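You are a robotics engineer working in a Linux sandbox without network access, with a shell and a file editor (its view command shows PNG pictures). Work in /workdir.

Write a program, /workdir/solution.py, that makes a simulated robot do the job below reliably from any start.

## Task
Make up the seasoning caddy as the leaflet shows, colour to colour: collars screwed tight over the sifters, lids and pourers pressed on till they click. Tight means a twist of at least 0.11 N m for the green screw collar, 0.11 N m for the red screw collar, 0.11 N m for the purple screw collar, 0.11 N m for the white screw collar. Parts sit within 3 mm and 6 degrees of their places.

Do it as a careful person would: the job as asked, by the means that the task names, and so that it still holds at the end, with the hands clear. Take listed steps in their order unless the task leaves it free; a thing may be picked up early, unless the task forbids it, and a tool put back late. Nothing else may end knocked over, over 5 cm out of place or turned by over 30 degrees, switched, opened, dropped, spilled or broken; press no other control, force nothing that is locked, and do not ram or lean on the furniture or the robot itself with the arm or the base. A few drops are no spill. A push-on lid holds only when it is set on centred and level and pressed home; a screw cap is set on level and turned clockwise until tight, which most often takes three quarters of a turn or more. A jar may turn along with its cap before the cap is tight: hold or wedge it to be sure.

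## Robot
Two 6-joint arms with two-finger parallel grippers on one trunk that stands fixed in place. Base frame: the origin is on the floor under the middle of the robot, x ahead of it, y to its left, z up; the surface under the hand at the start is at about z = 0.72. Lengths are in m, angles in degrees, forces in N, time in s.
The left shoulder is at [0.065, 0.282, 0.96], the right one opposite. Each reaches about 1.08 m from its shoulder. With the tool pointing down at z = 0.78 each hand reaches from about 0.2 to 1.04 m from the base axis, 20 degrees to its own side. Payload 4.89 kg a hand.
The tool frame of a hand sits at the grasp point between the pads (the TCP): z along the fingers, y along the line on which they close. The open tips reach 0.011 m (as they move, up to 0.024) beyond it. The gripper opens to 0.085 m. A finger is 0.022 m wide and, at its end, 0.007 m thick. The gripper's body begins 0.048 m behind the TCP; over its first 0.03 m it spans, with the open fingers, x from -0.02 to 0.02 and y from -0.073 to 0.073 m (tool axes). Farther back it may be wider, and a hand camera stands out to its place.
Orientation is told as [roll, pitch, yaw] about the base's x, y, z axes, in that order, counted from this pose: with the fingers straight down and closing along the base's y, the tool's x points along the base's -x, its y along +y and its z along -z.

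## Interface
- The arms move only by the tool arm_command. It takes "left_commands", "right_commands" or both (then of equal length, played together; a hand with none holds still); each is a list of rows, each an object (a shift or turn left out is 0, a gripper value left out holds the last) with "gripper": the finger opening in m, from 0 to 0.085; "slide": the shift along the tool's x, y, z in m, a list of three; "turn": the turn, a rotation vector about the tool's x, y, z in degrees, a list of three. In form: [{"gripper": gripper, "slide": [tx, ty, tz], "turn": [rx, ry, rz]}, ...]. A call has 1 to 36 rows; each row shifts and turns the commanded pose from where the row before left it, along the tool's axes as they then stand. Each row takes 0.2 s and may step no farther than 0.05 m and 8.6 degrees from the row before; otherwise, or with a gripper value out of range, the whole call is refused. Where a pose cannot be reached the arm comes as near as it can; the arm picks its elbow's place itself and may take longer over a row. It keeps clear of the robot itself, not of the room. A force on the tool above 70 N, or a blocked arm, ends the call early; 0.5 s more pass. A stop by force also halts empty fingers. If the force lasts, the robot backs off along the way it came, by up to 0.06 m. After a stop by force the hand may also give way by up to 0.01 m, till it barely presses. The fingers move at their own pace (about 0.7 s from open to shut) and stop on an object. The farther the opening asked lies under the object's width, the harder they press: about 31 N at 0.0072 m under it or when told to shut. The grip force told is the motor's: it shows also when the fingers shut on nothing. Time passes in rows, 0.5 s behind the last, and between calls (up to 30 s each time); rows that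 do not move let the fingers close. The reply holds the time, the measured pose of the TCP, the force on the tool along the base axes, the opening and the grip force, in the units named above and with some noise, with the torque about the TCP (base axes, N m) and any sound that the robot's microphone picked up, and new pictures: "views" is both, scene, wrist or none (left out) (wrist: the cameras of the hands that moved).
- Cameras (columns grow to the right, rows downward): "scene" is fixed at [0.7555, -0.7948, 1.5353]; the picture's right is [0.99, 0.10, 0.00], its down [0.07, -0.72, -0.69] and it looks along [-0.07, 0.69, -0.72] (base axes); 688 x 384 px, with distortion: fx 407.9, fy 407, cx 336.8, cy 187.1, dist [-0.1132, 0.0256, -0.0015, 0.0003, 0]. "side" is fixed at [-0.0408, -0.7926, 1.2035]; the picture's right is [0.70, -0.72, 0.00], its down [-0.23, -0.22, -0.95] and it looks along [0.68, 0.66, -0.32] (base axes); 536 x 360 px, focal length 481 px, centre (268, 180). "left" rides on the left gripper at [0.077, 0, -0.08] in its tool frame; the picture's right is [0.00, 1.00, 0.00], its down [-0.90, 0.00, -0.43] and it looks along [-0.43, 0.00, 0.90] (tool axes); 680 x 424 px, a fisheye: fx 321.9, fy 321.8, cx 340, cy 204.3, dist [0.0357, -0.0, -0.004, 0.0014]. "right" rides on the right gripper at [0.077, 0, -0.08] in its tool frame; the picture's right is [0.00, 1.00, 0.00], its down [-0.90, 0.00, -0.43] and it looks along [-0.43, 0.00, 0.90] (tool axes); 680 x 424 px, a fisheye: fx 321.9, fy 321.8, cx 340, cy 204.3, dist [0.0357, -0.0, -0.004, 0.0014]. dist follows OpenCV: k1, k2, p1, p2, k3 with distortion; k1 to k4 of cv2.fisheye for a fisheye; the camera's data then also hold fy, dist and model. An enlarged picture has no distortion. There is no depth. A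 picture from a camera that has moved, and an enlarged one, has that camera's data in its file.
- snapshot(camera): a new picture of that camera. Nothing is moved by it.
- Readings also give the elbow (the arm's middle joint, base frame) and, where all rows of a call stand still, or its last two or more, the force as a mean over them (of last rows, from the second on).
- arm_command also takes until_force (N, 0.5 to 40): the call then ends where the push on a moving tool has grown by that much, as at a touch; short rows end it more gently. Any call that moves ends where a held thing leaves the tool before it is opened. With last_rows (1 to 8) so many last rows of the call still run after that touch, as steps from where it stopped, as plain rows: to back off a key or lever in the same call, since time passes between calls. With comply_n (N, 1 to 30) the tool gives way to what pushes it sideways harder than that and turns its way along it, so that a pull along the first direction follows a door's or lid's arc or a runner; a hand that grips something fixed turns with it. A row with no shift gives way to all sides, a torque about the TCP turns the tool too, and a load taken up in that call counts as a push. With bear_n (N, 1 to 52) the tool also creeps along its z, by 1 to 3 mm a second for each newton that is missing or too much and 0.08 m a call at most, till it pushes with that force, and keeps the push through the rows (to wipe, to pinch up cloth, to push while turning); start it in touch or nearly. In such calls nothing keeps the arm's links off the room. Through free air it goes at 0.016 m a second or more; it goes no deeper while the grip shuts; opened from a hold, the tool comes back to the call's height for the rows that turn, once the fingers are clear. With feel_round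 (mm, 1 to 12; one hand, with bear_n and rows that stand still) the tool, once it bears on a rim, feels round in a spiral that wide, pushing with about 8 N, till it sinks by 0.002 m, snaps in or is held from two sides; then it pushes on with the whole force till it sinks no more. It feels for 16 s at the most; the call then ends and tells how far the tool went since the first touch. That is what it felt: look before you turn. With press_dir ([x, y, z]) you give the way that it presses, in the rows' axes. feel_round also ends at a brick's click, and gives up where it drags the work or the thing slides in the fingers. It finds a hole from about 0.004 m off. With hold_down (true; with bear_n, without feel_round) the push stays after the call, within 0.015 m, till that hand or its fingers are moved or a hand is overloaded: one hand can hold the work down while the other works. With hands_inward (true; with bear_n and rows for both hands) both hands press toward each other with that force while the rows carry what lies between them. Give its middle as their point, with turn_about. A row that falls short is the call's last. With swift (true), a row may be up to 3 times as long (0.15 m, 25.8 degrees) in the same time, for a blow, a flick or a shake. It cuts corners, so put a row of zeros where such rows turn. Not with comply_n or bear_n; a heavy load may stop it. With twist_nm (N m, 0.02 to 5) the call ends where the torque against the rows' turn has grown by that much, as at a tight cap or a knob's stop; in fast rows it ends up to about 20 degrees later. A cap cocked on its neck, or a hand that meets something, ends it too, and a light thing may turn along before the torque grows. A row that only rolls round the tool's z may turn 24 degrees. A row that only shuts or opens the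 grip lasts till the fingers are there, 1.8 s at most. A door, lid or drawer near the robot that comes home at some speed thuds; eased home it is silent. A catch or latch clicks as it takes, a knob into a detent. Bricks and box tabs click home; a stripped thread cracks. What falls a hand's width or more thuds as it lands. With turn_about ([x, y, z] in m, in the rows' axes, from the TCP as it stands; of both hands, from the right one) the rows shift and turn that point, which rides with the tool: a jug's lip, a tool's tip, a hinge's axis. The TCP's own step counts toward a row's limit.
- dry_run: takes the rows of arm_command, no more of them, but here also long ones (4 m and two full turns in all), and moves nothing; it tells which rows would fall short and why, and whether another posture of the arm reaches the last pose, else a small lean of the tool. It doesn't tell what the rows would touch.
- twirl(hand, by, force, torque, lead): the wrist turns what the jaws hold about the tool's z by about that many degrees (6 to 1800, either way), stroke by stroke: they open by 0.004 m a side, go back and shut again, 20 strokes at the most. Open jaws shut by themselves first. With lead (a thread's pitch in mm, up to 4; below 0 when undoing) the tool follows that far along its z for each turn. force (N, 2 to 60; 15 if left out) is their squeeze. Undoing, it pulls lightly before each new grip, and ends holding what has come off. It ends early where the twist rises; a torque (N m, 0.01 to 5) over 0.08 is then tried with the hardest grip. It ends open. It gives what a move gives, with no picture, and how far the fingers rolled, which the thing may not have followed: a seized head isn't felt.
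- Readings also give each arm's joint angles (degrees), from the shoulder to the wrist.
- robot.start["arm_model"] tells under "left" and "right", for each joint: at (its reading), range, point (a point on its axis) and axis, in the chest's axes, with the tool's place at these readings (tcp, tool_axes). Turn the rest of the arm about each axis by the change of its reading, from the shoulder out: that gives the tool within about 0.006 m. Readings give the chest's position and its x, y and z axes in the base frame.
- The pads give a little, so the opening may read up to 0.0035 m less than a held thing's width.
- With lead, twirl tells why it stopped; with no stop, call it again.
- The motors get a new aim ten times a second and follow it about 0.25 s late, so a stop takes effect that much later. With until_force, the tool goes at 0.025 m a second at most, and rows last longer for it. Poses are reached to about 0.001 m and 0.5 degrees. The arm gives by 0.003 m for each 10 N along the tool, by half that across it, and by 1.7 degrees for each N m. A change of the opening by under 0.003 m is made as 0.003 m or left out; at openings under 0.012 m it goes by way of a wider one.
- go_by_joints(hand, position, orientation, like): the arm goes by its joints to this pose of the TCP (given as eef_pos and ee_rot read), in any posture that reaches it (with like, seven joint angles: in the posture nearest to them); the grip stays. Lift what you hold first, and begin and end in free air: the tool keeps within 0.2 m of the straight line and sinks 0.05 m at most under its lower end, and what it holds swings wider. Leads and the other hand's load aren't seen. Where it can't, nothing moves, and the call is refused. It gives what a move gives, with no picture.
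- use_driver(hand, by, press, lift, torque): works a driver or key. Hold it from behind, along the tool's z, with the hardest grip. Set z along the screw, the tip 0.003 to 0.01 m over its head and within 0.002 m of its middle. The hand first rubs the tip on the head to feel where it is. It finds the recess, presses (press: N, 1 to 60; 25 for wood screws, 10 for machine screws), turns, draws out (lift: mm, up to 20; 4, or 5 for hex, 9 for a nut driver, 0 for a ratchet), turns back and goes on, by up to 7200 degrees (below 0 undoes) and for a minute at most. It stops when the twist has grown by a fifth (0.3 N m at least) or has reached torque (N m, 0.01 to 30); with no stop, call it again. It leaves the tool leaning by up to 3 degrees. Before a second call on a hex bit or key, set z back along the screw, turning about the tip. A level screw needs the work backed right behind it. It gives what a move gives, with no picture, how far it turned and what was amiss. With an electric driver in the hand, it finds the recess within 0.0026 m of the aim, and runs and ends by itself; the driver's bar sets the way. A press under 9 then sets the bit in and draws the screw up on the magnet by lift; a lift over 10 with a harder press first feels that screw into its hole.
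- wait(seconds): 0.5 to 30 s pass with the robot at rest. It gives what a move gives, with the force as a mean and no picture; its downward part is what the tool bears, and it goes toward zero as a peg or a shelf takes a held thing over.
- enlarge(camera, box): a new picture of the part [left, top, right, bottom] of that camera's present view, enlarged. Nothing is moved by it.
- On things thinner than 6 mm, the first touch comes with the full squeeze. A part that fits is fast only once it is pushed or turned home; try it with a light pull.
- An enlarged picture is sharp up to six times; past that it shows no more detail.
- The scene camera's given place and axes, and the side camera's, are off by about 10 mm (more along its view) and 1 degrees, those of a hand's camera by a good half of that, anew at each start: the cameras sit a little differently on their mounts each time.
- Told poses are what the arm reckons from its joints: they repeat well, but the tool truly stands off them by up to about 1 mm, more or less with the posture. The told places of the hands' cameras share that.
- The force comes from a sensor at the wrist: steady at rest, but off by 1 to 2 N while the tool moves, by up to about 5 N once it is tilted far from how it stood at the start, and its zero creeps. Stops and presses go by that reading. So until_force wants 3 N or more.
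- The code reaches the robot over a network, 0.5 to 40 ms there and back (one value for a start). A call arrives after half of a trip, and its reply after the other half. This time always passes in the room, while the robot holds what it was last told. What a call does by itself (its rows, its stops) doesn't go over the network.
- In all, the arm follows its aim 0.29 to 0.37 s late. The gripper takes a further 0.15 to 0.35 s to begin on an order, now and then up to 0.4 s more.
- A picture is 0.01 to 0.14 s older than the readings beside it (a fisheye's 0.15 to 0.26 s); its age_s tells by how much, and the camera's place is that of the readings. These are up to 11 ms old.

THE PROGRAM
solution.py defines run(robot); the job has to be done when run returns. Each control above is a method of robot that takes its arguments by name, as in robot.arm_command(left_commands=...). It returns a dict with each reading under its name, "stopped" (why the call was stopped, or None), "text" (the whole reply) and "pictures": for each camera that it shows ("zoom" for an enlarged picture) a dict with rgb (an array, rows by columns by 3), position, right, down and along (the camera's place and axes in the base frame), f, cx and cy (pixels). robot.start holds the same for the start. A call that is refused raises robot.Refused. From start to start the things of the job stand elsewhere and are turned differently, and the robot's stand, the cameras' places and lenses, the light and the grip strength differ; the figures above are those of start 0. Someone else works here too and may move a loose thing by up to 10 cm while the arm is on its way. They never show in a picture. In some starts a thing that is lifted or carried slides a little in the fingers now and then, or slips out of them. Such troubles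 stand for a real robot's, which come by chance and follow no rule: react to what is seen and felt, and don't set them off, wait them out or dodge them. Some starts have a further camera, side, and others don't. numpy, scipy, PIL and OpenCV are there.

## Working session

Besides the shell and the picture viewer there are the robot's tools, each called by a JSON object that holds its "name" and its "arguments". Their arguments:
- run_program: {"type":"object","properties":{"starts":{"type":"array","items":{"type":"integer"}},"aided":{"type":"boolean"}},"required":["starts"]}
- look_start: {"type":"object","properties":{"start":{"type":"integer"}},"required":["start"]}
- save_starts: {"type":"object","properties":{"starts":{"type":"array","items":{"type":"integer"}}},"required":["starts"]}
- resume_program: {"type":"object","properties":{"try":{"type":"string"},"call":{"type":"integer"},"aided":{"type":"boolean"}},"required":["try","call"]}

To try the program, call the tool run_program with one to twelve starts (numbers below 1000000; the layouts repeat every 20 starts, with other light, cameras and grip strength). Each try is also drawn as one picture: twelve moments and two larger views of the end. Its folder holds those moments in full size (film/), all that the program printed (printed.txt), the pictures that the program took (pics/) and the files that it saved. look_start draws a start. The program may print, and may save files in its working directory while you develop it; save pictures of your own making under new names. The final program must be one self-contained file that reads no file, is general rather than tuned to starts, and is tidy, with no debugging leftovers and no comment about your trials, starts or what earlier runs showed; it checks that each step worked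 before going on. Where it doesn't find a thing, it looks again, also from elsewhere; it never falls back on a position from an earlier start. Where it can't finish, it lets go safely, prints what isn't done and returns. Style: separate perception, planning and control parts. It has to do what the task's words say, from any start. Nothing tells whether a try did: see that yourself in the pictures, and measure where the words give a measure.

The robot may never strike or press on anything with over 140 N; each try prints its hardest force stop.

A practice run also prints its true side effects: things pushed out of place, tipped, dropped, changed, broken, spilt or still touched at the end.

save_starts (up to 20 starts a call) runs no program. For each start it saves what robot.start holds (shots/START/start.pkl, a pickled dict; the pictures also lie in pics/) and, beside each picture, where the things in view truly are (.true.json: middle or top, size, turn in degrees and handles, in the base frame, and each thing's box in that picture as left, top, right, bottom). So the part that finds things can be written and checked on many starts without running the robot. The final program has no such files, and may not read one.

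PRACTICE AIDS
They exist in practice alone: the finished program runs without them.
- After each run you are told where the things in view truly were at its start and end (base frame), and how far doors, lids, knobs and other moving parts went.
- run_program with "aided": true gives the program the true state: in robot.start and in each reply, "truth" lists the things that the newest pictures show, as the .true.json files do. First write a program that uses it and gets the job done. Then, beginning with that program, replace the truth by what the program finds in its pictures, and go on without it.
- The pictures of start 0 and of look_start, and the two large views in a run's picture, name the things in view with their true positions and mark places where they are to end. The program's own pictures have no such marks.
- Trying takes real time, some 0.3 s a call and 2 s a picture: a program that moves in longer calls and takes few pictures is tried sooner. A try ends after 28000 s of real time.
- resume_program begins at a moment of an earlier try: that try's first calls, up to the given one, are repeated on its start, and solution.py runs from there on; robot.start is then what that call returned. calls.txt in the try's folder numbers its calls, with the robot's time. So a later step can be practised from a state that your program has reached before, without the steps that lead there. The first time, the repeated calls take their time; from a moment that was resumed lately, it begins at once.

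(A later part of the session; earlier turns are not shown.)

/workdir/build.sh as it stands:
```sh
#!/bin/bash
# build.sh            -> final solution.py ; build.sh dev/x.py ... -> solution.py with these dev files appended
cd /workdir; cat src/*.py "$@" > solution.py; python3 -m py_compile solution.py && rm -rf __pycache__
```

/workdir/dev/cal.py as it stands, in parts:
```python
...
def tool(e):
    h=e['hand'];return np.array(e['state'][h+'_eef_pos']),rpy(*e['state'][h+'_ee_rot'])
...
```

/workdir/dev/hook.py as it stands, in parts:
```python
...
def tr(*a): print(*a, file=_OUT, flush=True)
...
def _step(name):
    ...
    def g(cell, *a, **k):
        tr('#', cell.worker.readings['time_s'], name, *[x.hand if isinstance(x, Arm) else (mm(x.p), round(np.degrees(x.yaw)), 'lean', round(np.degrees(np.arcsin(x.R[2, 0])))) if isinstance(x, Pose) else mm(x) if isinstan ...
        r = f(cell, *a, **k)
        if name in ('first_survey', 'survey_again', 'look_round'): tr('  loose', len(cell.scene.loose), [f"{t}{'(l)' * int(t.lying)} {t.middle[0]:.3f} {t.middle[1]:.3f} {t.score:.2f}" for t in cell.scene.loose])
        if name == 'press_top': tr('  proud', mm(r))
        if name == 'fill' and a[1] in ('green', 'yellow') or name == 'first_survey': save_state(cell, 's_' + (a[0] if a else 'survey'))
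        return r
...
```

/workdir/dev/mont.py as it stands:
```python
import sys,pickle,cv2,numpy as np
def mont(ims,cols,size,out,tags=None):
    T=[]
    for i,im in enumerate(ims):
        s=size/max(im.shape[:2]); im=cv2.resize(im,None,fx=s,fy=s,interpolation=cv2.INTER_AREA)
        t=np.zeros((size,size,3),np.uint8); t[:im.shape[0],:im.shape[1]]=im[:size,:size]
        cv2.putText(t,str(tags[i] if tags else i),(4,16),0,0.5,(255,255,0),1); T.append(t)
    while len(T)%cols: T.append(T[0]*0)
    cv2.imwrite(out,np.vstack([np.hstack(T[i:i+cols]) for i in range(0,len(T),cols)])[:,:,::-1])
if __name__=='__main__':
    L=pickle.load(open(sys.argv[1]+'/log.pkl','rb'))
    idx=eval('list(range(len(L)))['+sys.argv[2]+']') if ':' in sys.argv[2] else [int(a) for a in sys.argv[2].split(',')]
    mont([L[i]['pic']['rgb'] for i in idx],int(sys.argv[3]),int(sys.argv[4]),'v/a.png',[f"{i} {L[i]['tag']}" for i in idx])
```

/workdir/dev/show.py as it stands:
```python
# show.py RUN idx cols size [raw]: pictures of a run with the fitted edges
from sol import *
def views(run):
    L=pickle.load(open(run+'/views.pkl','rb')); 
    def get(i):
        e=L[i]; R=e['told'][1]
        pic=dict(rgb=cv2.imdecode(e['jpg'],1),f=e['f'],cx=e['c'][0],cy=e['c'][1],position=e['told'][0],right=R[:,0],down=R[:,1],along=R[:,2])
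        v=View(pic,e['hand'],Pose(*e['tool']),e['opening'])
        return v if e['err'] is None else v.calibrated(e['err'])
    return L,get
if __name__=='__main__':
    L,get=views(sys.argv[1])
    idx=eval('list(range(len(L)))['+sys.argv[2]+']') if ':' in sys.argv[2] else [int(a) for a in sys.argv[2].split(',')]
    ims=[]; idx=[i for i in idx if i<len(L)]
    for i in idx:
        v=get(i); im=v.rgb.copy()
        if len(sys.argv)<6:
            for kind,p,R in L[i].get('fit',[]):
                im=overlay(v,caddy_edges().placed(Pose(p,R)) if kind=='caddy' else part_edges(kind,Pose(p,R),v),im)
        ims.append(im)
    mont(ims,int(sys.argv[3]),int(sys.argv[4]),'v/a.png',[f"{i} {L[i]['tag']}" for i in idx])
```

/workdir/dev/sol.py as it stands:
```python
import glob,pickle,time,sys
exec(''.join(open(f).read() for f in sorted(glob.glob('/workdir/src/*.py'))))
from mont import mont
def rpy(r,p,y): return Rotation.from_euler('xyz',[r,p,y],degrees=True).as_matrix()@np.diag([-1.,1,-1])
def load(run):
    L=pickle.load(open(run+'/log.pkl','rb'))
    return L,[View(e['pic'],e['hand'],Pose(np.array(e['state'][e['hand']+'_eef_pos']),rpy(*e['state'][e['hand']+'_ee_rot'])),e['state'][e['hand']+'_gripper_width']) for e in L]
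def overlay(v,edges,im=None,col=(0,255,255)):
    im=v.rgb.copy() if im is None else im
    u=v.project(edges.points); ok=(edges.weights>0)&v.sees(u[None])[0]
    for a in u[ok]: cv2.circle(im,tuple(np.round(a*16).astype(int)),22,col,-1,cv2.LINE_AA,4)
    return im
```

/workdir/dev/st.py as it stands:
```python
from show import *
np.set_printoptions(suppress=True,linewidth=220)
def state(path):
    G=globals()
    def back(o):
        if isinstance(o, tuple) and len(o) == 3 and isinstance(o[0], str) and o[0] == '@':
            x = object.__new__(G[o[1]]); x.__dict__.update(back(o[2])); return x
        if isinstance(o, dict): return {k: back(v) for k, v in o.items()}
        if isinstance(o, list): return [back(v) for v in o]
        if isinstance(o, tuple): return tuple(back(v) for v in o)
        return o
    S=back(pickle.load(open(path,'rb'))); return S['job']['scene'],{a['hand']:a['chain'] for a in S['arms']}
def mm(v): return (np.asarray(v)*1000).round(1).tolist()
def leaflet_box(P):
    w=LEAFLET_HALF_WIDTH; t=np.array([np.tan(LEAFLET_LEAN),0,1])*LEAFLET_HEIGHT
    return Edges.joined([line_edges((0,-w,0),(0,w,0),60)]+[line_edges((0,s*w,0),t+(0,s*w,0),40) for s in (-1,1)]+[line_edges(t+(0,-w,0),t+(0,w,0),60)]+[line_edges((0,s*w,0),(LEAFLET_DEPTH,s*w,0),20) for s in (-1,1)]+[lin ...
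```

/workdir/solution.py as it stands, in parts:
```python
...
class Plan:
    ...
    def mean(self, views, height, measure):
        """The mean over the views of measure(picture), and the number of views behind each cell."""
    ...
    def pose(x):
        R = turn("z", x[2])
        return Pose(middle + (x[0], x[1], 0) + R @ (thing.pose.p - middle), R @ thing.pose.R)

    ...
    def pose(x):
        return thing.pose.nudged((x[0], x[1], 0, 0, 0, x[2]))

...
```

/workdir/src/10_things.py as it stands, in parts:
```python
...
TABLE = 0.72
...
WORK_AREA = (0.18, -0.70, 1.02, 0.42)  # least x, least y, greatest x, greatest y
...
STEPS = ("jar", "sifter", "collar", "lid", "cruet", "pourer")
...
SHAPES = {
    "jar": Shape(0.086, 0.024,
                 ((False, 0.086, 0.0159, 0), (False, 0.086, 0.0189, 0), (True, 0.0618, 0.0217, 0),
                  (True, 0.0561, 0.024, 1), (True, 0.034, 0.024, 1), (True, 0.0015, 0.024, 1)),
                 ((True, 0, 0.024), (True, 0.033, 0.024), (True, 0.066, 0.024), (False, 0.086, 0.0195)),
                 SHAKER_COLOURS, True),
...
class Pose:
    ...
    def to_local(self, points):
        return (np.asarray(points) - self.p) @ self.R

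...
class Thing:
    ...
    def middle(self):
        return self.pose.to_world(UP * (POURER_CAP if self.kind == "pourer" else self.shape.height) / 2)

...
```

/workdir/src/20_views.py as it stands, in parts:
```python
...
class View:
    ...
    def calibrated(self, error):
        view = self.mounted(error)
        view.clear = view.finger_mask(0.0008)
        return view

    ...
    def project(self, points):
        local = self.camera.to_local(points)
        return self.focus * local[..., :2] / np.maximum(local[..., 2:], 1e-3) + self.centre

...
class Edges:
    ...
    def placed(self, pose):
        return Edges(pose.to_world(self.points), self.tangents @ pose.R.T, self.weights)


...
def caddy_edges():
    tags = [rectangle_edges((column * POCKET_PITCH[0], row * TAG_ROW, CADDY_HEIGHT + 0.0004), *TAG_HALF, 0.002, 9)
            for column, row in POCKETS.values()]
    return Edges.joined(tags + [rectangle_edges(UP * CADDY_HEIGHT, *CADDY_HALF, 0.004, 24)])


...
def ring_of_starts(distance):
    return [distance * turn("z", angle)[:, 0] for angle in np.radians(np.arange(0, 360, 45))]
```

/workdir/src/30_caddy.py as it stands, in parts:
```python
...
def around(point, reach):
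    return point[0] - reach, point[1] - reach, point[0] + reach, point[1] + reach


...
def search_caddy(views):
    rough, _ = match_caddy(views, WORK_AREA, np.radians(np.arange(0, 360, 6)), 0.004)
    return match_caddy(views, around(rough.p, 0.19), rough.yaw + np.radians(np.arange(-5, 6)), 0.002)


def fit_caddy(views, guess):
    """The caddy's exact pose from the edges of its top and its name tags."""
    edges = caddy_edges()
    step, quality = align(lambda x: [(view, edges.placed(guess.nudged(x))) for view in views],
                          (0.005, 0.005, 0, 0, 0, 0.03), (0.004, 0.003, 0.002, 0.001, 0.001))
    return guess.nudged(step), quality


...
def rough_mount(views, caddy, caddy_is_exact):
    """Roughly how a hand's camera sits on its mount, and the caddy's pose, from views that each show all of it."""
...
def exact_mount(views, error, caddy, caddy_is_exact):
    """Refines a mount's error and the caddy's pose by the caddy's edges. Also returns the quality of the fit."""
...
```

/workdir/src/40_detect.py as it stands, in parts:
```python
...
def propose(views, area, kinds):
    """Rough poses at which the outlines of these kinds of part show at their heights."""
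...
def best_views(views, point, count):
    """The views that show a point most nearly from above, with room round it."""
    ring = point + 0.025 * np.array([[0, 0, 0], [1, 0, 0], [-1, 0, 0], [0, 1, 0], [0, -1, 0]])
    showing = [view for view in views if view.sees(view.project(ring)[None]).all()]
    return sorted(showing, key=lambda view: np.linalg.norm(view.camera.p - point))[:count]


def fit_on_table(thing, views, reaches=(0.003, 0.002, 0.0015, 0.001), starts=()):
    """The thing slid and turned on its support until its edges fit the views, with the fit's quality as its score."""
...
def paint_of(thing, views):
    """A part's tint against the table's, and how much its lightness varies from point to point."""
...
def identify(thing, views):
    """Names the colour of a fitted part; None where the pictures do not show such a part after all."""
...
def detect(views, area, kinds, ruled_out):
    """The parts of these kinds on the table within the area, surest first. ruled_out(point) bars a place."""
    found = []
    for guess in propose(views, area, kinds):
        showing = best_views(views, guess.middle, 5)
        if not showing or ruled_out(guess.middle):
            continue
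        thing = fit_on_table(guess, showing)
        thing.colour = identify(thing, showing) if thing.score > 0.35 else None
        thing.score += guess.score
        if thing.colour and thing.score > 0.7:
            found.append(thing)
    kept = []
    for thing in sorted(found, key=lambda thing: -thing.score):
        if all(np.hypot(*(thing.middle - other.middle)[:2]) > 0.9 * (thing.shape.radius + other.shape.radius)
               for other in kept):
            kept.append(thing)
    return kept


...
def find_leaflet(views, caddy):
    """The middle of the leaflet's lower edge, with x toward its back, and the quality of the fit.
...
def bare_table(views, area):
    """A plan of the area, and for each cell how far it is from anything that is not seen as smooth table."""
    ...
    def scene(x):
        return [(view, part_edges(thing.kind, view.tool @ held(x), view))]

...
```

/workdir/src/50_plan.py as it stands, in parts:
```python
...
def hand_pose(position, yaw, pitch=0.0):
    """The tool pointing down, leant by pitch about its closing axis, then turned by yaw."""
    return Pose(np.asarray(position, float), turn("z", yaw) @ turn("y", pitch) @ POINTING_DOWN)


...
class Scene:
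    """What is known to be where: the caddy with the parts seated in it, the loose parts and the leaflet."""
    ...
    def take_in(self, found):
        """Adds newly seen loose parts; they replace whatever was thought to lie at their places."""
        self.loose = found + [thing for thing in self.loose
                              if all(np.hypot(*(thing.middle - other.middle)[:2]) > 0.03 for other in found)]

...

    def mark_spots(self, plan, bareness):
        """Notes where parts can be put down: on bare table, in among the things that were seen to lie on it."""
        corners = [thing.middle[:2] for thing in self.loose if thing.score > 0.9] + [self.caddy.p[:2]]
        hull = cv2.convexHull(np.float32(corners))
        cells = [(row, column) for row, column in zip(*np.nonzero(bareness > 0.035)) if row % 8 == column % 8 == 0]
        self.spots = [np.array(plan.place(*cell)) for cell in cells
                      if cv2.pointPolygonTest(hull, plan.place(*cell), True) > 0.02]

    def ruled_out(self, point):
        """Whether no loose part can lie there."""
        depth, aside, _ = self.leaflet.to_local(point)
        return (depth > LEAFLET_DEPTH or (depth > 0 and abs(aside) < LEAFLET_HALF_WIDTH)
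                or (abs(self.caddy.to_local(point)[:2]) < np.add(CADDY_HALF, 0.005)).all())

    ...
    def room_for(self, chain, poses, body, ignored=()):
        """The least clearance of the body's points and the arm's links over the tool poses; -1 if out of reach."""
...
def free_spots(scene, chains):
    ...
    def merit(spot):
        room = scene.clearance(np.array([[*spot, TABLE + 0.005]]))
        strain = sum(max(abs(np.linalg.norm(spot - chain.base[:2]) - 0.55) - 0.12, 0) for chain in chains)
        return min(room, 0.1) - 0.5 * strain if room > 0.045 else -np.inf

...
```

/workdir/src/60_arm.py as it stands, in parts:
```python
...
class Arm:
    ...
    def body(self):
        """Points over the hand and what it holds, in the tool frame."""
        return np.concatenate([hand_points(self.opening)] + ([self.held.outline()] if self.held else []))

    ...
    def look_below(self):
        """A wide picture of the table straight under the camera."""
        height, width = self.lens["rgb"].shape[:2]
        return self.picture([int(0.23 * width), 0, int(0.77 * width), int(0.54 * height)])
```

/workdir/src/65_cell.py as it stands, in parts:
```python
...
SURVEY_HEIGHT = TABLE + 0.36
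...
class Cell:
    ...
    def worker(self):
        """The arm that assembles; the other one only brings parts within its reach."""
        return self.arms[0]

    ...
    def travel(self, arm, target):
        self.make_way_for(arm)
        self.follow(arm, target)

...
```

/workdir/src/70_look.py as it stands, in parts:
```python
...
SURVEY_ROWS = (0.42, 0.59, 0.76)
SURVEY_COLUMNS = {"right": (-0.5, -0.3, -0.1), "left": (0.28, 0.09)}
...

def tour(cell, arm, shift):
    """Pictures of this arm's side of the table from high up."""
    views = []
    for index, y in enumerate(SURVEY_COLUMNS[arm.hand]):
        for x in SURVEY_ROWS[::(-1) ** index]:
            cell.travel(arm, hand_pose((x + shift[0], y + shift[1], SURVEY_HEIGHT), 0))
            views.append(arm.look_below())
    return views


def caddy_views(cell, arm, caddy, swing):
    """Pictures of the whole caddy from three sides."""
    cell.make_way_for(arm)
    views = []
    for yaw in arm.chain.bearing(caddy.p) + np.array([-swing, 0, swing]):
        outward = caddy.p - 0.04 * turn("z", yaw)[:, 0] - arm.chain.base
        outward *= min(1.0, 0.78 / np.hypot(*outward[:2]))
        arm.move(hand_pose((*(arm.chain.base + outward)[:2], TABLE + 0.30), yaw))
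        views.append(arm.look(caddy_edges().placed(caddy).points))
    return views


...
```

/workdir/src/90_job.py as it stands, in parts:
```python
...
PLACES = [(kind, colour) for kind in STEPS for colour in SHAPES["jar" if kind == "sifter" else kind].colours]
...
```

```bash
cd /workdir; cat > dev/t7.py <<'E'
# t7.py RUN...: detection on the first survey
from st import *
import sol
def survey(run):
    if '005' in run:
        L,V=load(run); E,p,R=pickle.load(open(run+'/cal.pkl','rb'))
        return [v.calibrated(E[v.hand]) for v,e in zip(V,L) if e['tag']=='survey'],Pose(p,R)
    L,get=views(run); err={e['hand']:e['err'] for e in L if e['err'] is not None}
    V=[get(i).calibrated(err[e['hand']]) for i,e in enumerate(L[:15])]
    return V,fit_caddy(V,search_caddy(V)[0])[0]
if __name__=='__main__':
  for run in sys.argv[1:]:
    V,c=survey(run); t=time.time(); sc=Scene(c,find_leaflet(V,c)[0]); D=detect(V,WORK_AREA,STEPS,sc.ruled_out)
    want=['sifter']*4+[f'{c} {k}' for k in SHAPES if k!='sifter' for c in SHAPES[k].colours]; extra=[]; low=[]
    for d in D:
        if str(d) in want: want.remove(str(d)); low.append((str(d),round(float(d.score),2)))
        else: extra.append((str(d),round(float(d.score),2),d.middle[:2].round(3).tolist()))
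    sc.take_in(D); sc.mark_spots(*bare_table(V,WORK_AREA))
    print(run[5:],'missing',want,'extra',extra,'low',low[-2:],'spots',len(sc.spots),round(time.time()-t,1))
E
cat > dev/m16.py <<'E'
from t7 import *
V,c=survey('runs/020_start0'); P=np.array([.631,-.276,.734])
ims=[]
for g in propose(V,around(P,.06),['pourer']):
    sh=best_views(V,g.middle,5); t=fit_on_table(g,sh); print(mm(g.middle),g.lying,round(g.score,2),round(t.score,2),identify(t,sh),paint_of(t,sh))
for v in best_views(V,P,6):
    u=v.project(P).astype(int); ims.append(cv2.getRectSubPix(v.rgb,(140,140),tuple(map(float,u))))
mont(ims,6,300,'v/a.png')
E
PYTHONPATH=$PYTHONPATH:dev python3 dev/m16.py;PYTHONPATH=$PYTHONPATH:dev python3 dev/t7.py runs/020_start0 runs/019_start0
```

```text
[630.0, -278.0, 730.1] False 0.22 0.25 None (array([ 0.13292122,  0.15289545, -0.6934786 ], dtype=float32), np.float64(0.5739113926887512))
[629.0, -281.0, 734.0] True 0.27 0.26 brown (array([ 0.28196144,  0.37724757, -0.47899532], dtype=float32), np.float64(0.5551865577697757))
[618.0, -222.0, 734.0] True 0.17 0.26 brown (array([ 0.27548409,  0.48975945, -0.16179466], dtype=float32), np.float64(0.18251209259033205))
020_start0 missing ['brown pourer'] extra [] low [('yellow pourer', 1.01), ('purple jar', 1.0)] spots 3 13.7
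019_start0 missing ['brown pourer'] extra [] low [('purple jar', 0.99), ('yellow pourer', 0.9)] spots 3 13.2
```

View /workdir/v/a.png

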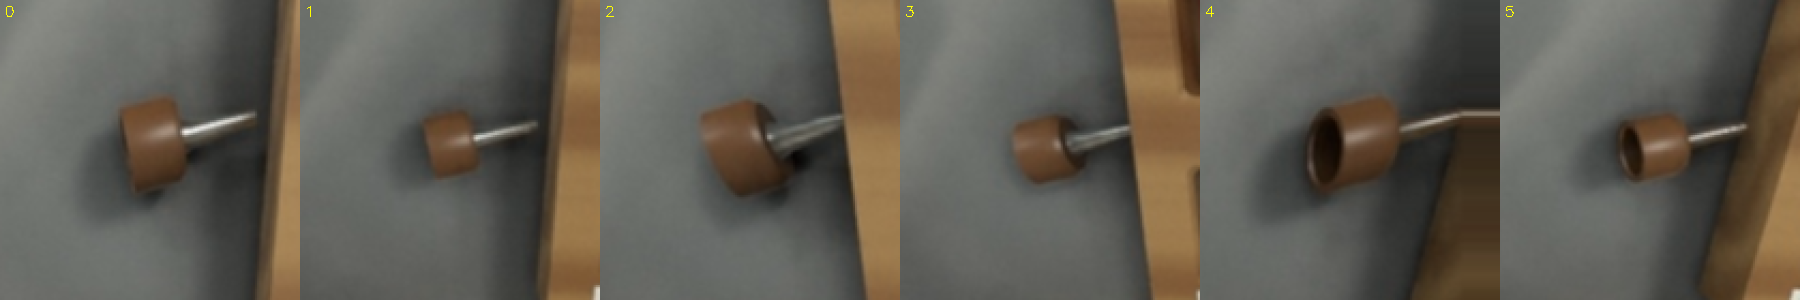

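```bash
cd /workdir; for i in 0 1 2 3 4 5 6 7 8 9; do stat -c '%y' runs/005_start$i/solution.py runs/005_start$i/log.pkl | cut -c12-19 | tr '\n' ' '; echo; done; nproc; cat > dev/m16.py <<'E'
from t7 import *
ims=[]
for run in ('runs/020_start0','runs/005_start1','runs/005_start4'):
    V,c=survey(run); plan,b=bare_table(V,WORK_AREA); e,cnt=plan.mean(V,0.005,edge_field)
    im=plan.mean(V,0.005,lambda p:p)[0].astype(np.uint8); im[b==0]=(255,0,0); im[b>0.035]//=2; ims.append(im[::-1])
cv2.imwrite('v/a.png',np.hstack(ims)[...,::-1])
V,c=survey('runs/020_start0'); P=np.array([.631,-.276,.734])
for g in propose(V,around(P,.06),['pourer']): print(mm(g.middle),g.pose.R[:,2].round(2))
E
PYTHONPATH=$PYTHONPATH:dev python3 dev/m16.py
```

```text
14:07:21 14:08:40 
14:08:08 14:09:21 
14:07:19 14:08:34 
14:07:19 14:08:36 
14:08:06 14:09:24 
14:07:57 14:09:14 
14:08:53 14:09:58 
14:07:15 14:08:34 
14:08:53 14:09:59 
14:08:02 14:09:18 
2
[630.0, -278.0, 730.1] [0. 0. 1.]
[629.0, -281.0, 734.0] [-0.17  0.98  0.  ]
[618.0, -222.0, 734.0] [ 0.17 -0.98  0.  ]
```

View /workdir/v/a.png

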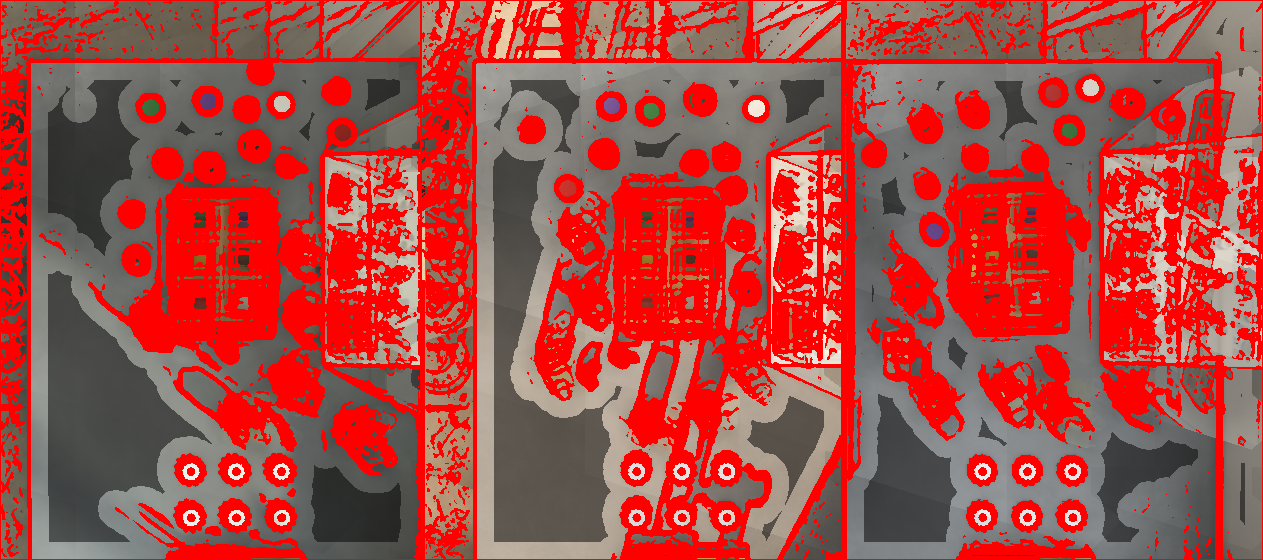

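```bash
cd /workdir
python3 - <<'E'
def sub(p,a,b,n=1):
    s=open(p).read(); assert s.count(a)>=1,(p,a); open(p,'w').write(s.replace(a,b))
def cut(p,a,b,new):
    s=open(p).read(); i=s.index(a); j=s.index(b,i) if b else len(s); open(p,'w').write(s[:i]+new+s[j:])
sub('src/40_detect.py','''        thing = fit_on_table(guess, showing)
''','''        if any(other.score > 1 and np.hypot(*(guess.middle - other.middle)[:2]) < 0.03 and other.kind != guess.kind
               and guess.score < 0.3 for other in found):
            continue
        thing = fit_on_table(guess, showing)
        if thing.score < 0.55 and identify(thing, showing):
            thing = fit_on_table(guess, showing, starts=ring_of_starts(0.004))
''')
sub('src/40_detect.py','''        if any(other.score > 1 and np.hypot(*(guess.middle - other.middle)[:2]) < 0.03 and other.kind != guess.kind
               and guess.score < 0.3 for other in found):
            continue
''','''        if any(other.score > guess.score + 0.85 and np.hypot(*(guess.middle - other.middle)[:2]) < 0.03 for other in found):
            continue
''')
sub('src/40_detect.py','''    for guess in propose(views, area, kinds):''','''    for guess in sorted(propose(views, area, kinds), key=lambda guess: -guess.score):''')
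cut('src/50_plan.py','    def mark_spots(','    def ruled_out','''    def mark_spots(self, plan, bareness):
        """Notes where parts can be put down: where some lie now, and on bare table within the span that they cover."""
        sure = np.array([thing.middle for thing in self.loose if thing.score > 0.9] + [self.caddy.p])
        span = self.leaflet.to_local(sure)[:, :2]
        places = np.dstack([plan.x, plan.y, np.full_like(plan.x, TABLE)])[::8, ::8][bareness[::8, ::8] > 0.035]
        places = np.concatenate([places, sure[:-1]])
        local = self.leaflet.to_local(places)[:, :2]
        self.spots = list(places[((local > span.min(0) + 0.02) & (local < span.max(0) - 0.02)).all(1), :2])

''')
sub('src/50_plan.py','''        return min(room, 0.1) - 0.5 * strain if''','''        strain += max(np.linalg.norm(spot - scene.caddy.p[:2]) - 0.27, 0)
        return min(room, 0.1) - 0.5 * strain if''')
cut('src/70_look.py','def tour(','def caddy_views','''def tour(cell, arm, shift):
    """Pictures of this arm's side of the table from high up."""
    views = []
    for index, y in enumerate(SURVEY_COLUMNS[arm.hand]):
        for x in SURVEY_ROWS[::(-1) ** index]:
            spot = hand_pose((x + shift[0], y + shift[1], SURVEY_HEIGHT), 0)
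            if cell.scene is None or cell.scene.room_for(arm.chain, [spot], arm.body()) > 0.02:
                cell.travel(arm, spot)
                views.append(arm.look_below())
    return views


''')
sub('dev/hook.py',"tr('#', cell.worker.readings['time_s'], name,","tr('#', cell.worker.readings['time_s'], name,")
E
PYTHONPATH=$PYTHONPATH:dev python3 dev/t7.py runs/020_start0 runs/019_start0 runs/005_start? | cut -c1-250
cat > dev/e8.py <<'E'
PLACES[:] = [p for p in PLACES if p[0] in ('cruet', 'pourer')]
E
./build.sh dev/hook.py dev/e8.py
```

```text
020_start0 missing [] extra [] low [('purple jar', 1.0), ('brown pourer', 0.79)] spots 34 18.2
019_start0 missing [] extra [] low [('yellow pourer', 0.9), ('brown pourer', 0.83)] spots 33 16.9
005_start0 missing [] extra [] low [('red collar', 0.97), ('brown pourer', 0.87)] spots 34 13.6
005_start1 missing [] extra [] low [('white collar', 0.9), ('brown cruet', 0.89)] spots 32 13.1
005_start2 missing [] extra [] low [('brown cruet', 0.93), ('brown pourer', 0.9)] spots 60 12.1
005_start3 missing [] extra [] low [('purple collar', 1.06), ('brown pourer', 0.95)] spots 134 11.3
005_start4 missing [] extra [] low [('brown pourer', 0.95), ('yellow pourer', 0.83)] spots 35 11.9
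005_start5 missing ['sifter'] extra [('brown pourer', 0.74, [0.817, -0.648])] low [('yellow pourer', 0.96), ('brown pourer', 0.89)] spots 45 14.8
005_start6 missing ['sifter'] extra [('brown pourer', 0.7, [0.766, -0.653])] low [('brown pourer', 0.96), ('yellow pourer', 0.92)] spots 28 14.6
005_start7 missing ['sifter', 'purple jar', 'white collar', 'white lid', 'purple lid'] extra [] low [('green collar', 0.75), ('red collar', 0.71)] spots 29 12.9
005_start8 missing [] extra [('brown pourer', 0.76, [0.691, 0.203]), ('brown pourer', 0.72, [0.682, -0.689]), ('brown pourer', 0.71, [0.706, -0.681]), ('brown pourer', 0.71, [0.498, -0.652])] low [('purple collar', 0.85), ('brown pourer', 0.79)] spot
005_start9 missing [] extra [('brown pourer', 0.71, [0.443, -0.656])] low [('yellow pourer', 0.88), ('brown pourer', 0.74)] spots 85 15.2
```

{"name": "run_program", "arguments": {"starts": [0,13,16,2], "aided": true}}

```text
start 0: the program ran to its end; ended at 468 s after 281 calls; force stops 0; side effects: none; picture: runs/021_start0/film.png
truly, at the start (base frame, m): oak caddy middle [0.615, -0.1, 0.739], turned -90.0 degrees; oregano jar middle [0.474, -0.22, 0.763], turned 74.0 degrees; steel sifter middle [0.673, 0.199, 0.725], turned -31.0 degrees; chilli jar middle [0.753, -0.336, 0.763], turned -19.0 degrees; steel sifter middle [0.442, -0.01, 0.725], turned -55.0 degrees; garlic jar middle [0.773, -0.208, 0.763], turned -98.0 degrees; steel sifter middle [0.853, 0.234, 0.725], turned 13.0 degrees; parmesan jar middle [0.769, -0.082, 0.763], turned -13.0 degrees; steel sifter middle [0.7, 0.275, 0.725], turned -127.0 degrees; oil cruet middle [0.651, -0.412, 0.783], turned 179.0 degrees; vinegar cruet middle [0.879, -0.443, 0.783], turned -153.0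 degrees; green screw collar middle [0.686, 0.127, 0.731], turned 156.0 degrees; green shaker lid middle [0.481, 0.203, 0.725], turned -156.0 degrees; red screw collar middle [0.512, 0.094, 0.731], turned 78.0 degrees; red shaker lid middle [0.863, 0.153, 0.725], turned 10.0 degrees; purple screw collar middle [0.597, 0.083, 0.731], turned 55.0 degrees
truly, at the end (base frame, m): oak caddy middle [0.641, -0.084, 0.739], turned -90.0 degrees; oregano jar middle [0.474, -0.22, 0.763], turned 74.0 degrees; steel sifter middle [0.673, 0.199, 0.725], turned -31.0 degrees; chilli jar middle [0.753, -0.336, 0.763], turned -19.0 degrees; steel sifter middle [0.442, -0.01, 0.725], turned -55.0 degrees; garlic jar middle [0.773, -0.208, 0.763], turned -98.0 degrees; steel sifter middle [0.853, 0.234, 0.725], turned 13.0 degrees; parmesan jar middle [0.769, -0.082, 0.763], turned -13.0 degrees; steel sifter middle [0.7, 0.275, 0.725], turned -127.0 degrees; oil cruet middle [0.599, -0.083, 0.793], turned 180.0 degrees; vinegar cruet middle [0.682, -0.083, 0.793], turned 180.0 degrees; green screw collar middle [0.686, 0.127, 0.731], turned 156.0 degrees; green shaker lid middle [0.481, 0.203, 0.725], turned -156.0 degrees; red screw collar middle [0.512, 0.094, 0.731], turned 78.0 degrees; red shaker lid middle [0.863, 0.153, 0.725], turned 10.0 degrees; purple screw collar middle [0.597, 0.083, 0.731], turned 55.0 degrees
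Trying again: the caddy is not where it was.
Giving up: no pourer for the brown place is to be seen.
Not done: pourer (brown), pourer (yellow).

start 13: the program ran to its end; ended at 117 s after 62 calls; force stops 0; side effects: none; picture: runs/021_start13/film.png
truly, at the start (base frame, m): oak caddy middle [0.665, -0.15, 0.739], turned -90.0 degrees; oregano jar middle [0.552, -0.352, 0.763], turned -164.0 degrees; steel sifter middle [0.7, 0.021, 0.725], turned 169.0 degrees; chilli jar middle [0.801, -0.295, 0.763], turned 77.0 degrees; steel sifter middle [0.439, -0.054, 0.725], turned 121.0 degrees; garlic jar middle [0.527, -0.44, 0.763], turned -157.0 degrees; steel sifter middle [0.802, 0.061, 0.725], turned -107.0 degrees; parmesan jar middle [0.527, -0.141, 0.763], turned 60.0 degrees; steel sifter middle [0.894, 0.105, 0.725], turned 28.0 degrees; oil cruet middle [0.941, -0.42, 0.783], turned 71.0 degrees; vinegar cruet middle [0.657, -0.359, 0.783], turned -132.0 degrees; green screw collar middle [0.74, 0.197, 0.731], turned 100.0 degrees; green shaker lid middle [0.827, 0.131, 0.725], turned 15.0 degrees; red screw collar middle [0.54, 0.175, 0.731], turned -64.0 degrees; red shaker lid middle [0.799, -0.013, 0.725], turned -104.0 degrees; purple screw collar middle [0.917, 0.188, 0.731], turned -28.0 degrees
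truly, at the end (base frame, m): oak caddy middle [0.665, -0.15, 0.739], turned -90.0 degrees; oregano jar middle [0.552, -0.352, 0.763], turned -164.0 degrees; steel sifter middle [0.7, 0.021, 0.725], turned 169.0 degrees; chilli jar middle [0.801, -0.295, 0.763], turned 77.0 degrees; steel sifter middle [0.439, -0.054, 0.725], turned 121.0 degrees; garlic jar middle [0.527, -0.44, 0.763], turned -157.0 degrees; steel sifter middle [0.802, 0.061, 0.725], turned -107.0 degrees; parmesan jar middle [0.527, -0.141, 0.763], turned 60.0 degrees; steel sifter middle [0.894, 0.105, 0.725], turned 28.0 degrees; oil cruet middle [0.941, -0.42, 0.783], turned 71.0 degrees; vinegar cruet middle [0.657, -0.359, 0.783], turned -132.0 degrees; green screw collar middle [0.74, 0.197, 0.731], turned 100.0 degrees; green shaker lid middle [0.827, 0.131, 0.725], turned 15.0 degrees; red screw collar middle [0.54, 0.175, 0.731], turned -64.0 degrees; red shaker lid middle [0.799, -0.013, 0.725], turned -104.0 degrees; purple screw collar middle [0.917, 0.188, 0.731], turned -28.0 degrees
Giving up: the left camera does not show the caddy clearly.
Not done: cruet (brown), cruet (yellow), pourer (brown), pourer (yellow).

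start 16: the program ran to its end; ended at 118 s after 62 calls; force stops 0; side effects: none; picture: runs/021_start16/film.png
truly, at the start (base frame, m): oak caddy middle [0.515, -0.15, 0.739], turned -90.0 degrees; oregano jar middle [0.28, -0.332, 0.763], turned -98.0 degrees; steel sifter middle [0.665, -0.174, 0.725], turned -30.0 degrees; chilli jar middle [0.432, -0.397, 0.763], turned -46.0 degrees; steel sifter middle [0.512, 0.114, 0.725], turned 105.0 degrees; garlic jar middle [0.676, -0.268, 0.763], turned -8.0 degrees; steel sifter middle [0.535, 0.21, 0.725], turned 13.0 degrees; parmesan jar middle [0.32, -0.132, 0.763], turned -87.0 degrees; steel sifter middle [0.658, 0.2, 0.725], turned -18.0 degrees; oil cruet middle [0.531, -0.405, 0.783], turned 175.0 degrees; vinegar cruet middle [0.65, -0.423, 0.783], turned -105.0 degrees; green screw collar middle [0.347, 0.117, 0.731], turned 67.0 degrees; green shaker lid middle [0.449, 0.064, 0.725], turned 98.0 degrees; red screw collar middle [0.622, 0.123, 0.731], turned 144.0 degrees; red shaker lid middle [0.545, 0.05, 0.725], turned -97.0 degrees; purple screw collar middle [0.681, -0.035, 0.731], turned 179.0 degrees
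truly, at the end (base frame, m): oak caddy middle [0.515, -0.15, 0.739], turned -90.0 degrees; oregano jar middle [0.28, -0.332, 0.763], turned -98.0 degrees; steel sifter middle [0.665, -0.174, 0.725], turned -30.0 degrees; chilli jar middle [0.432, -0.397, 0.763], turned -46.0 degrees; steel sifter middle [0.512, 0.114, 0.725], turned 105.0 degrees; garlic jar middle [0.676, -0.268, 0.763], turned -8.0 degrees; steel sifter middle [0.535, 0.21, 0.725], turned 13.0 degrees; parmesan jar middle [0.32, -0.132, 0.763], turned -87.0 degrees; steel sifter middle [0.658, 0.2, 0.725], turned -18.0 degrees; oil cruet middle [0.531, -0.405, 0.783], turned 175.0 degrees; vinegar cruet middle [0.65, -0.423, 0.783], turned -105.0 degrees; green screw collar middle [0.347, 0.117, 0.731], turned 67.0 degrees; green shaker lid middle [0.449, 0.064, 0.725], turned 98.0 degrees; red screw collar middle [0.622, 0.123, 0.731], turned 144.0 degrees; red shaker lid middle [0.545, 0.05, 0.725], turned -97.0 degrees; purple screw collar middle [0.681, -0.035, 0.731], turned 179.0 degrees
Giving up: the left camera does not show the caddy clearly.
Not done: cruet (brown), cruet (yellow), pourer (brown), pourer (yellow).

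start 2: the program ran to its end; ended at 116 s after 62 calls; force stops 0; side effects: none; picture: runs/021_start2/film.png
truly, at the start (base frame, m): oak caddy middle [0.615, -0.2, 0.739], turned -90.0 degrees; oregano jar middle [0.452, -0.121, 0.763], turned 14.0 degrees; steel sifter middle [0.76, -0.218, 0.725], turned 86.0 degrees; chilli jar middle [0.443, -0.213, 0.763], turned -85.0 degrees; steel sifter middle [0.761, -0.088, 0.725], turned 91.0 degrees; garlic jar middle [0.627, -0.436, 0.763], turned 13.0 degrees; steel sifter middle [0.362, 0.083, 0.725], turned -121.0 degrees; parmesan jar middle [0.456, -0.457, 0.763], turned -126.0 degrees; steel sifter middle [0.621, -0.023, 0.725], turned 99.0 degrees; oil cruet middle [0.722, -0.517, 0.783], turned 164.0 degrees; vinegar cruet middle [0.75, -0.399, 0.783], turned -72.0 degrees; green screw collar middle [0.85, 0.087, 0.731], turned -2.0 degrees; green shaker lid middle [0.763, 0.066, 0.725], turned 138.0 degrees; red screw collar middle [0.449, 0.034, 0.731], turned -100.0 degrees; red shaker lid middle [0.687, 0.14, 0.725], turned 125.0 degrees; purple screw collar middle [0.715, -0.019, 0.731], turned 56.0 degrees
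truly, at the end (base frame, m): oak caddy middle [0.615, -0.2, 0.739], turned -90.0 degrees; oregano jar middle [0.452, -0.121, 0.763], turned 14.0 degrees; steel sifter middle [0.76, -0.218, 0.725], turned 86.0 degrees; chilli jar middle [0.443, -0.213, 0.763], turned -85.0 degrees; steel sifter middle [0.761, -0.088, 0.725], turned 91.0 degrees; garlic jar middle [0.627, -0.436, 0.763], turned 13.0 degrees; steel sifter middle [0.362, 0.083, 0.725], turned -121.0 degrees; parmesan jar middle [0.456, -0.457, 0.763], turned -126.0 degrees; steel sifter middle [0.621, -0.023, 0.725], turned 99.0 degrees; oil cruet middle [0.722, -0.517, 0.783], turned 164.0 degrees; vinegar cruet middle [0.75, -0.399, 0.783], turned -72.0 degrees; green screw collar middle [0.85, 0.087, 0.731], turned -2.0 degrees; green shaker lid middle [0.763, 0.066, 0.725], turned 138.0 degrees; red screw collar middle [0.449, 0.034, 0.731], turned -100.0 degrees; red shaker lid middle [0.687, 0.14, 0.725], turned 125.0 degrees; purple screw collar middle [0.715, -0.019, 0.731], turned 56.0 degrees
Giving up: the left camera does not show the caddy clearly.
Not done: cruet (brown), cruet (yellow), pourer (brown), pourer (yellow).
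```

```bash
cd /workdir; grep -h ^calib runs/021_start{13,16,2}/trace.txt; cat > dev/m17.py <<'E'
from st import *
ims=[]
for s in (13,16,2):
    L,get=views(f'runs/021_start{s}'); R=[get(i) for i in range(15,18)]; V=[get(i) for i in range(18,27)]
    c=search_caddy(R)[0]; e,c,q=exact_mount(R,*rough_mount(R,c,False),False)
    for W in (V[:3],V):
        e2,c2,q=exact_mount(W,*rough_mount(W,c,False),False); print(s,mm(e2[:3]),np.degrees(e2[3:]).round(2),mm(c2.p-c.p),np.degrees(c2.yaw-c.yaw).round(2),round(q,2))
    print([ (mm(v.tool.p),round(np.degrees(v.tool.yaw))) for v in V[:3]])
    print('single',[(round(q,2),mm(p.p-c.p)[:2],np.degrees(p.yaw-c.yaw).round(2)) for p,q in (fit_caddy([v.calibrated(e2)],c2) for v in V[:3])])
    ims+=[overlay(v.calibrated(e2),caddy_edges().placed(c2)) for v in V[:3]]
mont(ims[:6],6,310,'v/a.png')
E
PYTHONPATH=$PYTHONPATH:dev python3 dev/m17.py | sed 's/np.float64//g'
```

```text
calibrate [3.7, -2.6, -2.0] [ 0.02 -0.51  0.34] [665.5, -150.5, 720.0] -89.65 q 0.96
calibrate [-3.9, 4.3, -9.1] [ 0.49  0.42 -0.46] [665.5, -150.5, 720.0] -89.65 q 0.56
calibrate [-4.3, 3.1, -9.8] [ 0.35  0.46 -0.36] [665.5, -150.5, 720.0] -89.65 q 0.47
calibrate [-6.1, 0.1, -10.7] [-0.17  0.85 -0.16] [665.5, -150.5, 720.0] -89.65 q 0.42
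calibrate [-2.1, -4.3, -3.1] [-0.31  0.03 -0.27] [515.0, -150.1, 720.0] -89.64 q 0.92
calibrate [-3.7, 3.2, 3.3] [ 0.26  0.1  -0.19] [515.0, -150.1, 720.0] -89.64 q 0.65
calibrate [-3.1, 2.7, 3.3] [ 0.24  0.15 -0.26] [515.0, -150.1, 720.0] -89.64 q 0.59
calibrate [-2.9, 2.7, 3.6] [ 0.2  -0.04 -0.19] [515.0, -150.1, 720.0] -89.64 q 0.56
calibrate [-1.7, 3.4, 2.3] [-0.06  0.18 -0.32] [615.7, -200.3, 720.0] -89.75 q 0.96
calibrate [-18.1, -10.8, 5.2] [-1.16  1.36 -0.06] [615.7, -200.3, 720.0] -89.75 q 0.5
calibrate [-3.4, -2.2, 11.1] [ 0.27 -1.2  -0.2 ] [615.7, -200.3, 720.0] -89.75 q 0.46
calibrate [-15.9, 0.1, 6.6] [ 0.66  0.97 -0.28] [615.7, -200.3, 720.0] -89.75 q 0.51
13 [-1.1, 2.6, -6.9] [ 0.22  0.03 -0.23] [-0.6, 1.0, 0.0] -0.33 0.92
13 [-1.3, 2.3, -7.1] [ 0.14  0.04 -0.19] [-0.5, 1.2, 0.0] -0.38 0.9
[([652.5, -87.3, 1020.2], -128), ([628.4, -114.2, 1020.0], -43), ([601.0, -141.1, 1020.0], 42)]
single [((0.94), [-0.5, 0.7], (-0.37)), ((0.93), [-0.5, 1.1], (-0.37)), ((0.9), [-0.5, 1.1], (-0.37))]
16 [-3.2, 2.4, 3.4] [ 0.21  0.02 -0.02] [-0.7, -0.6, 0.0] -0.19 0.94
16 [-3.1, -0.8, 3.3] [ 0.21  0.02 -1.62] [-0.8, -0.6, 0.0] 1.41 0.93
[([544.2, -122.7, 1019.9], -136), ([489.5, -118.8, 1020.1], -51), ([481.2, -172.2, 1020.1], 34)]
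single [((0.94), [-0.7, -0.6], (1.39)), ((0.96), [-0.9, -0.6], (1.41)), ((0.93), [-0.7, -0.7], (1.45))]
2 [-9.7, -18.5, 5.7] [-2.22  0.12 -1.24] [-0.5, 1.1, 0.0] 0.96 0.5
2 [0.5, -10.2, 11.1] [-0.7  -1.63 -1.54] [-0.8, 1.6, 0.0] 1.23 0.43
[([608.1, -136.0, 1019.5], -133), ([580.9, -160.7, 1019.6], -48), ([552.4, -185.7, 1020.2], 37)]
single [((0.36), [0.6, 1.2], (1.35)), ((0.54), [-0.5, 1.8], (1.33)), ((0.45), [-0.8, 1.4], (1.07))]
```

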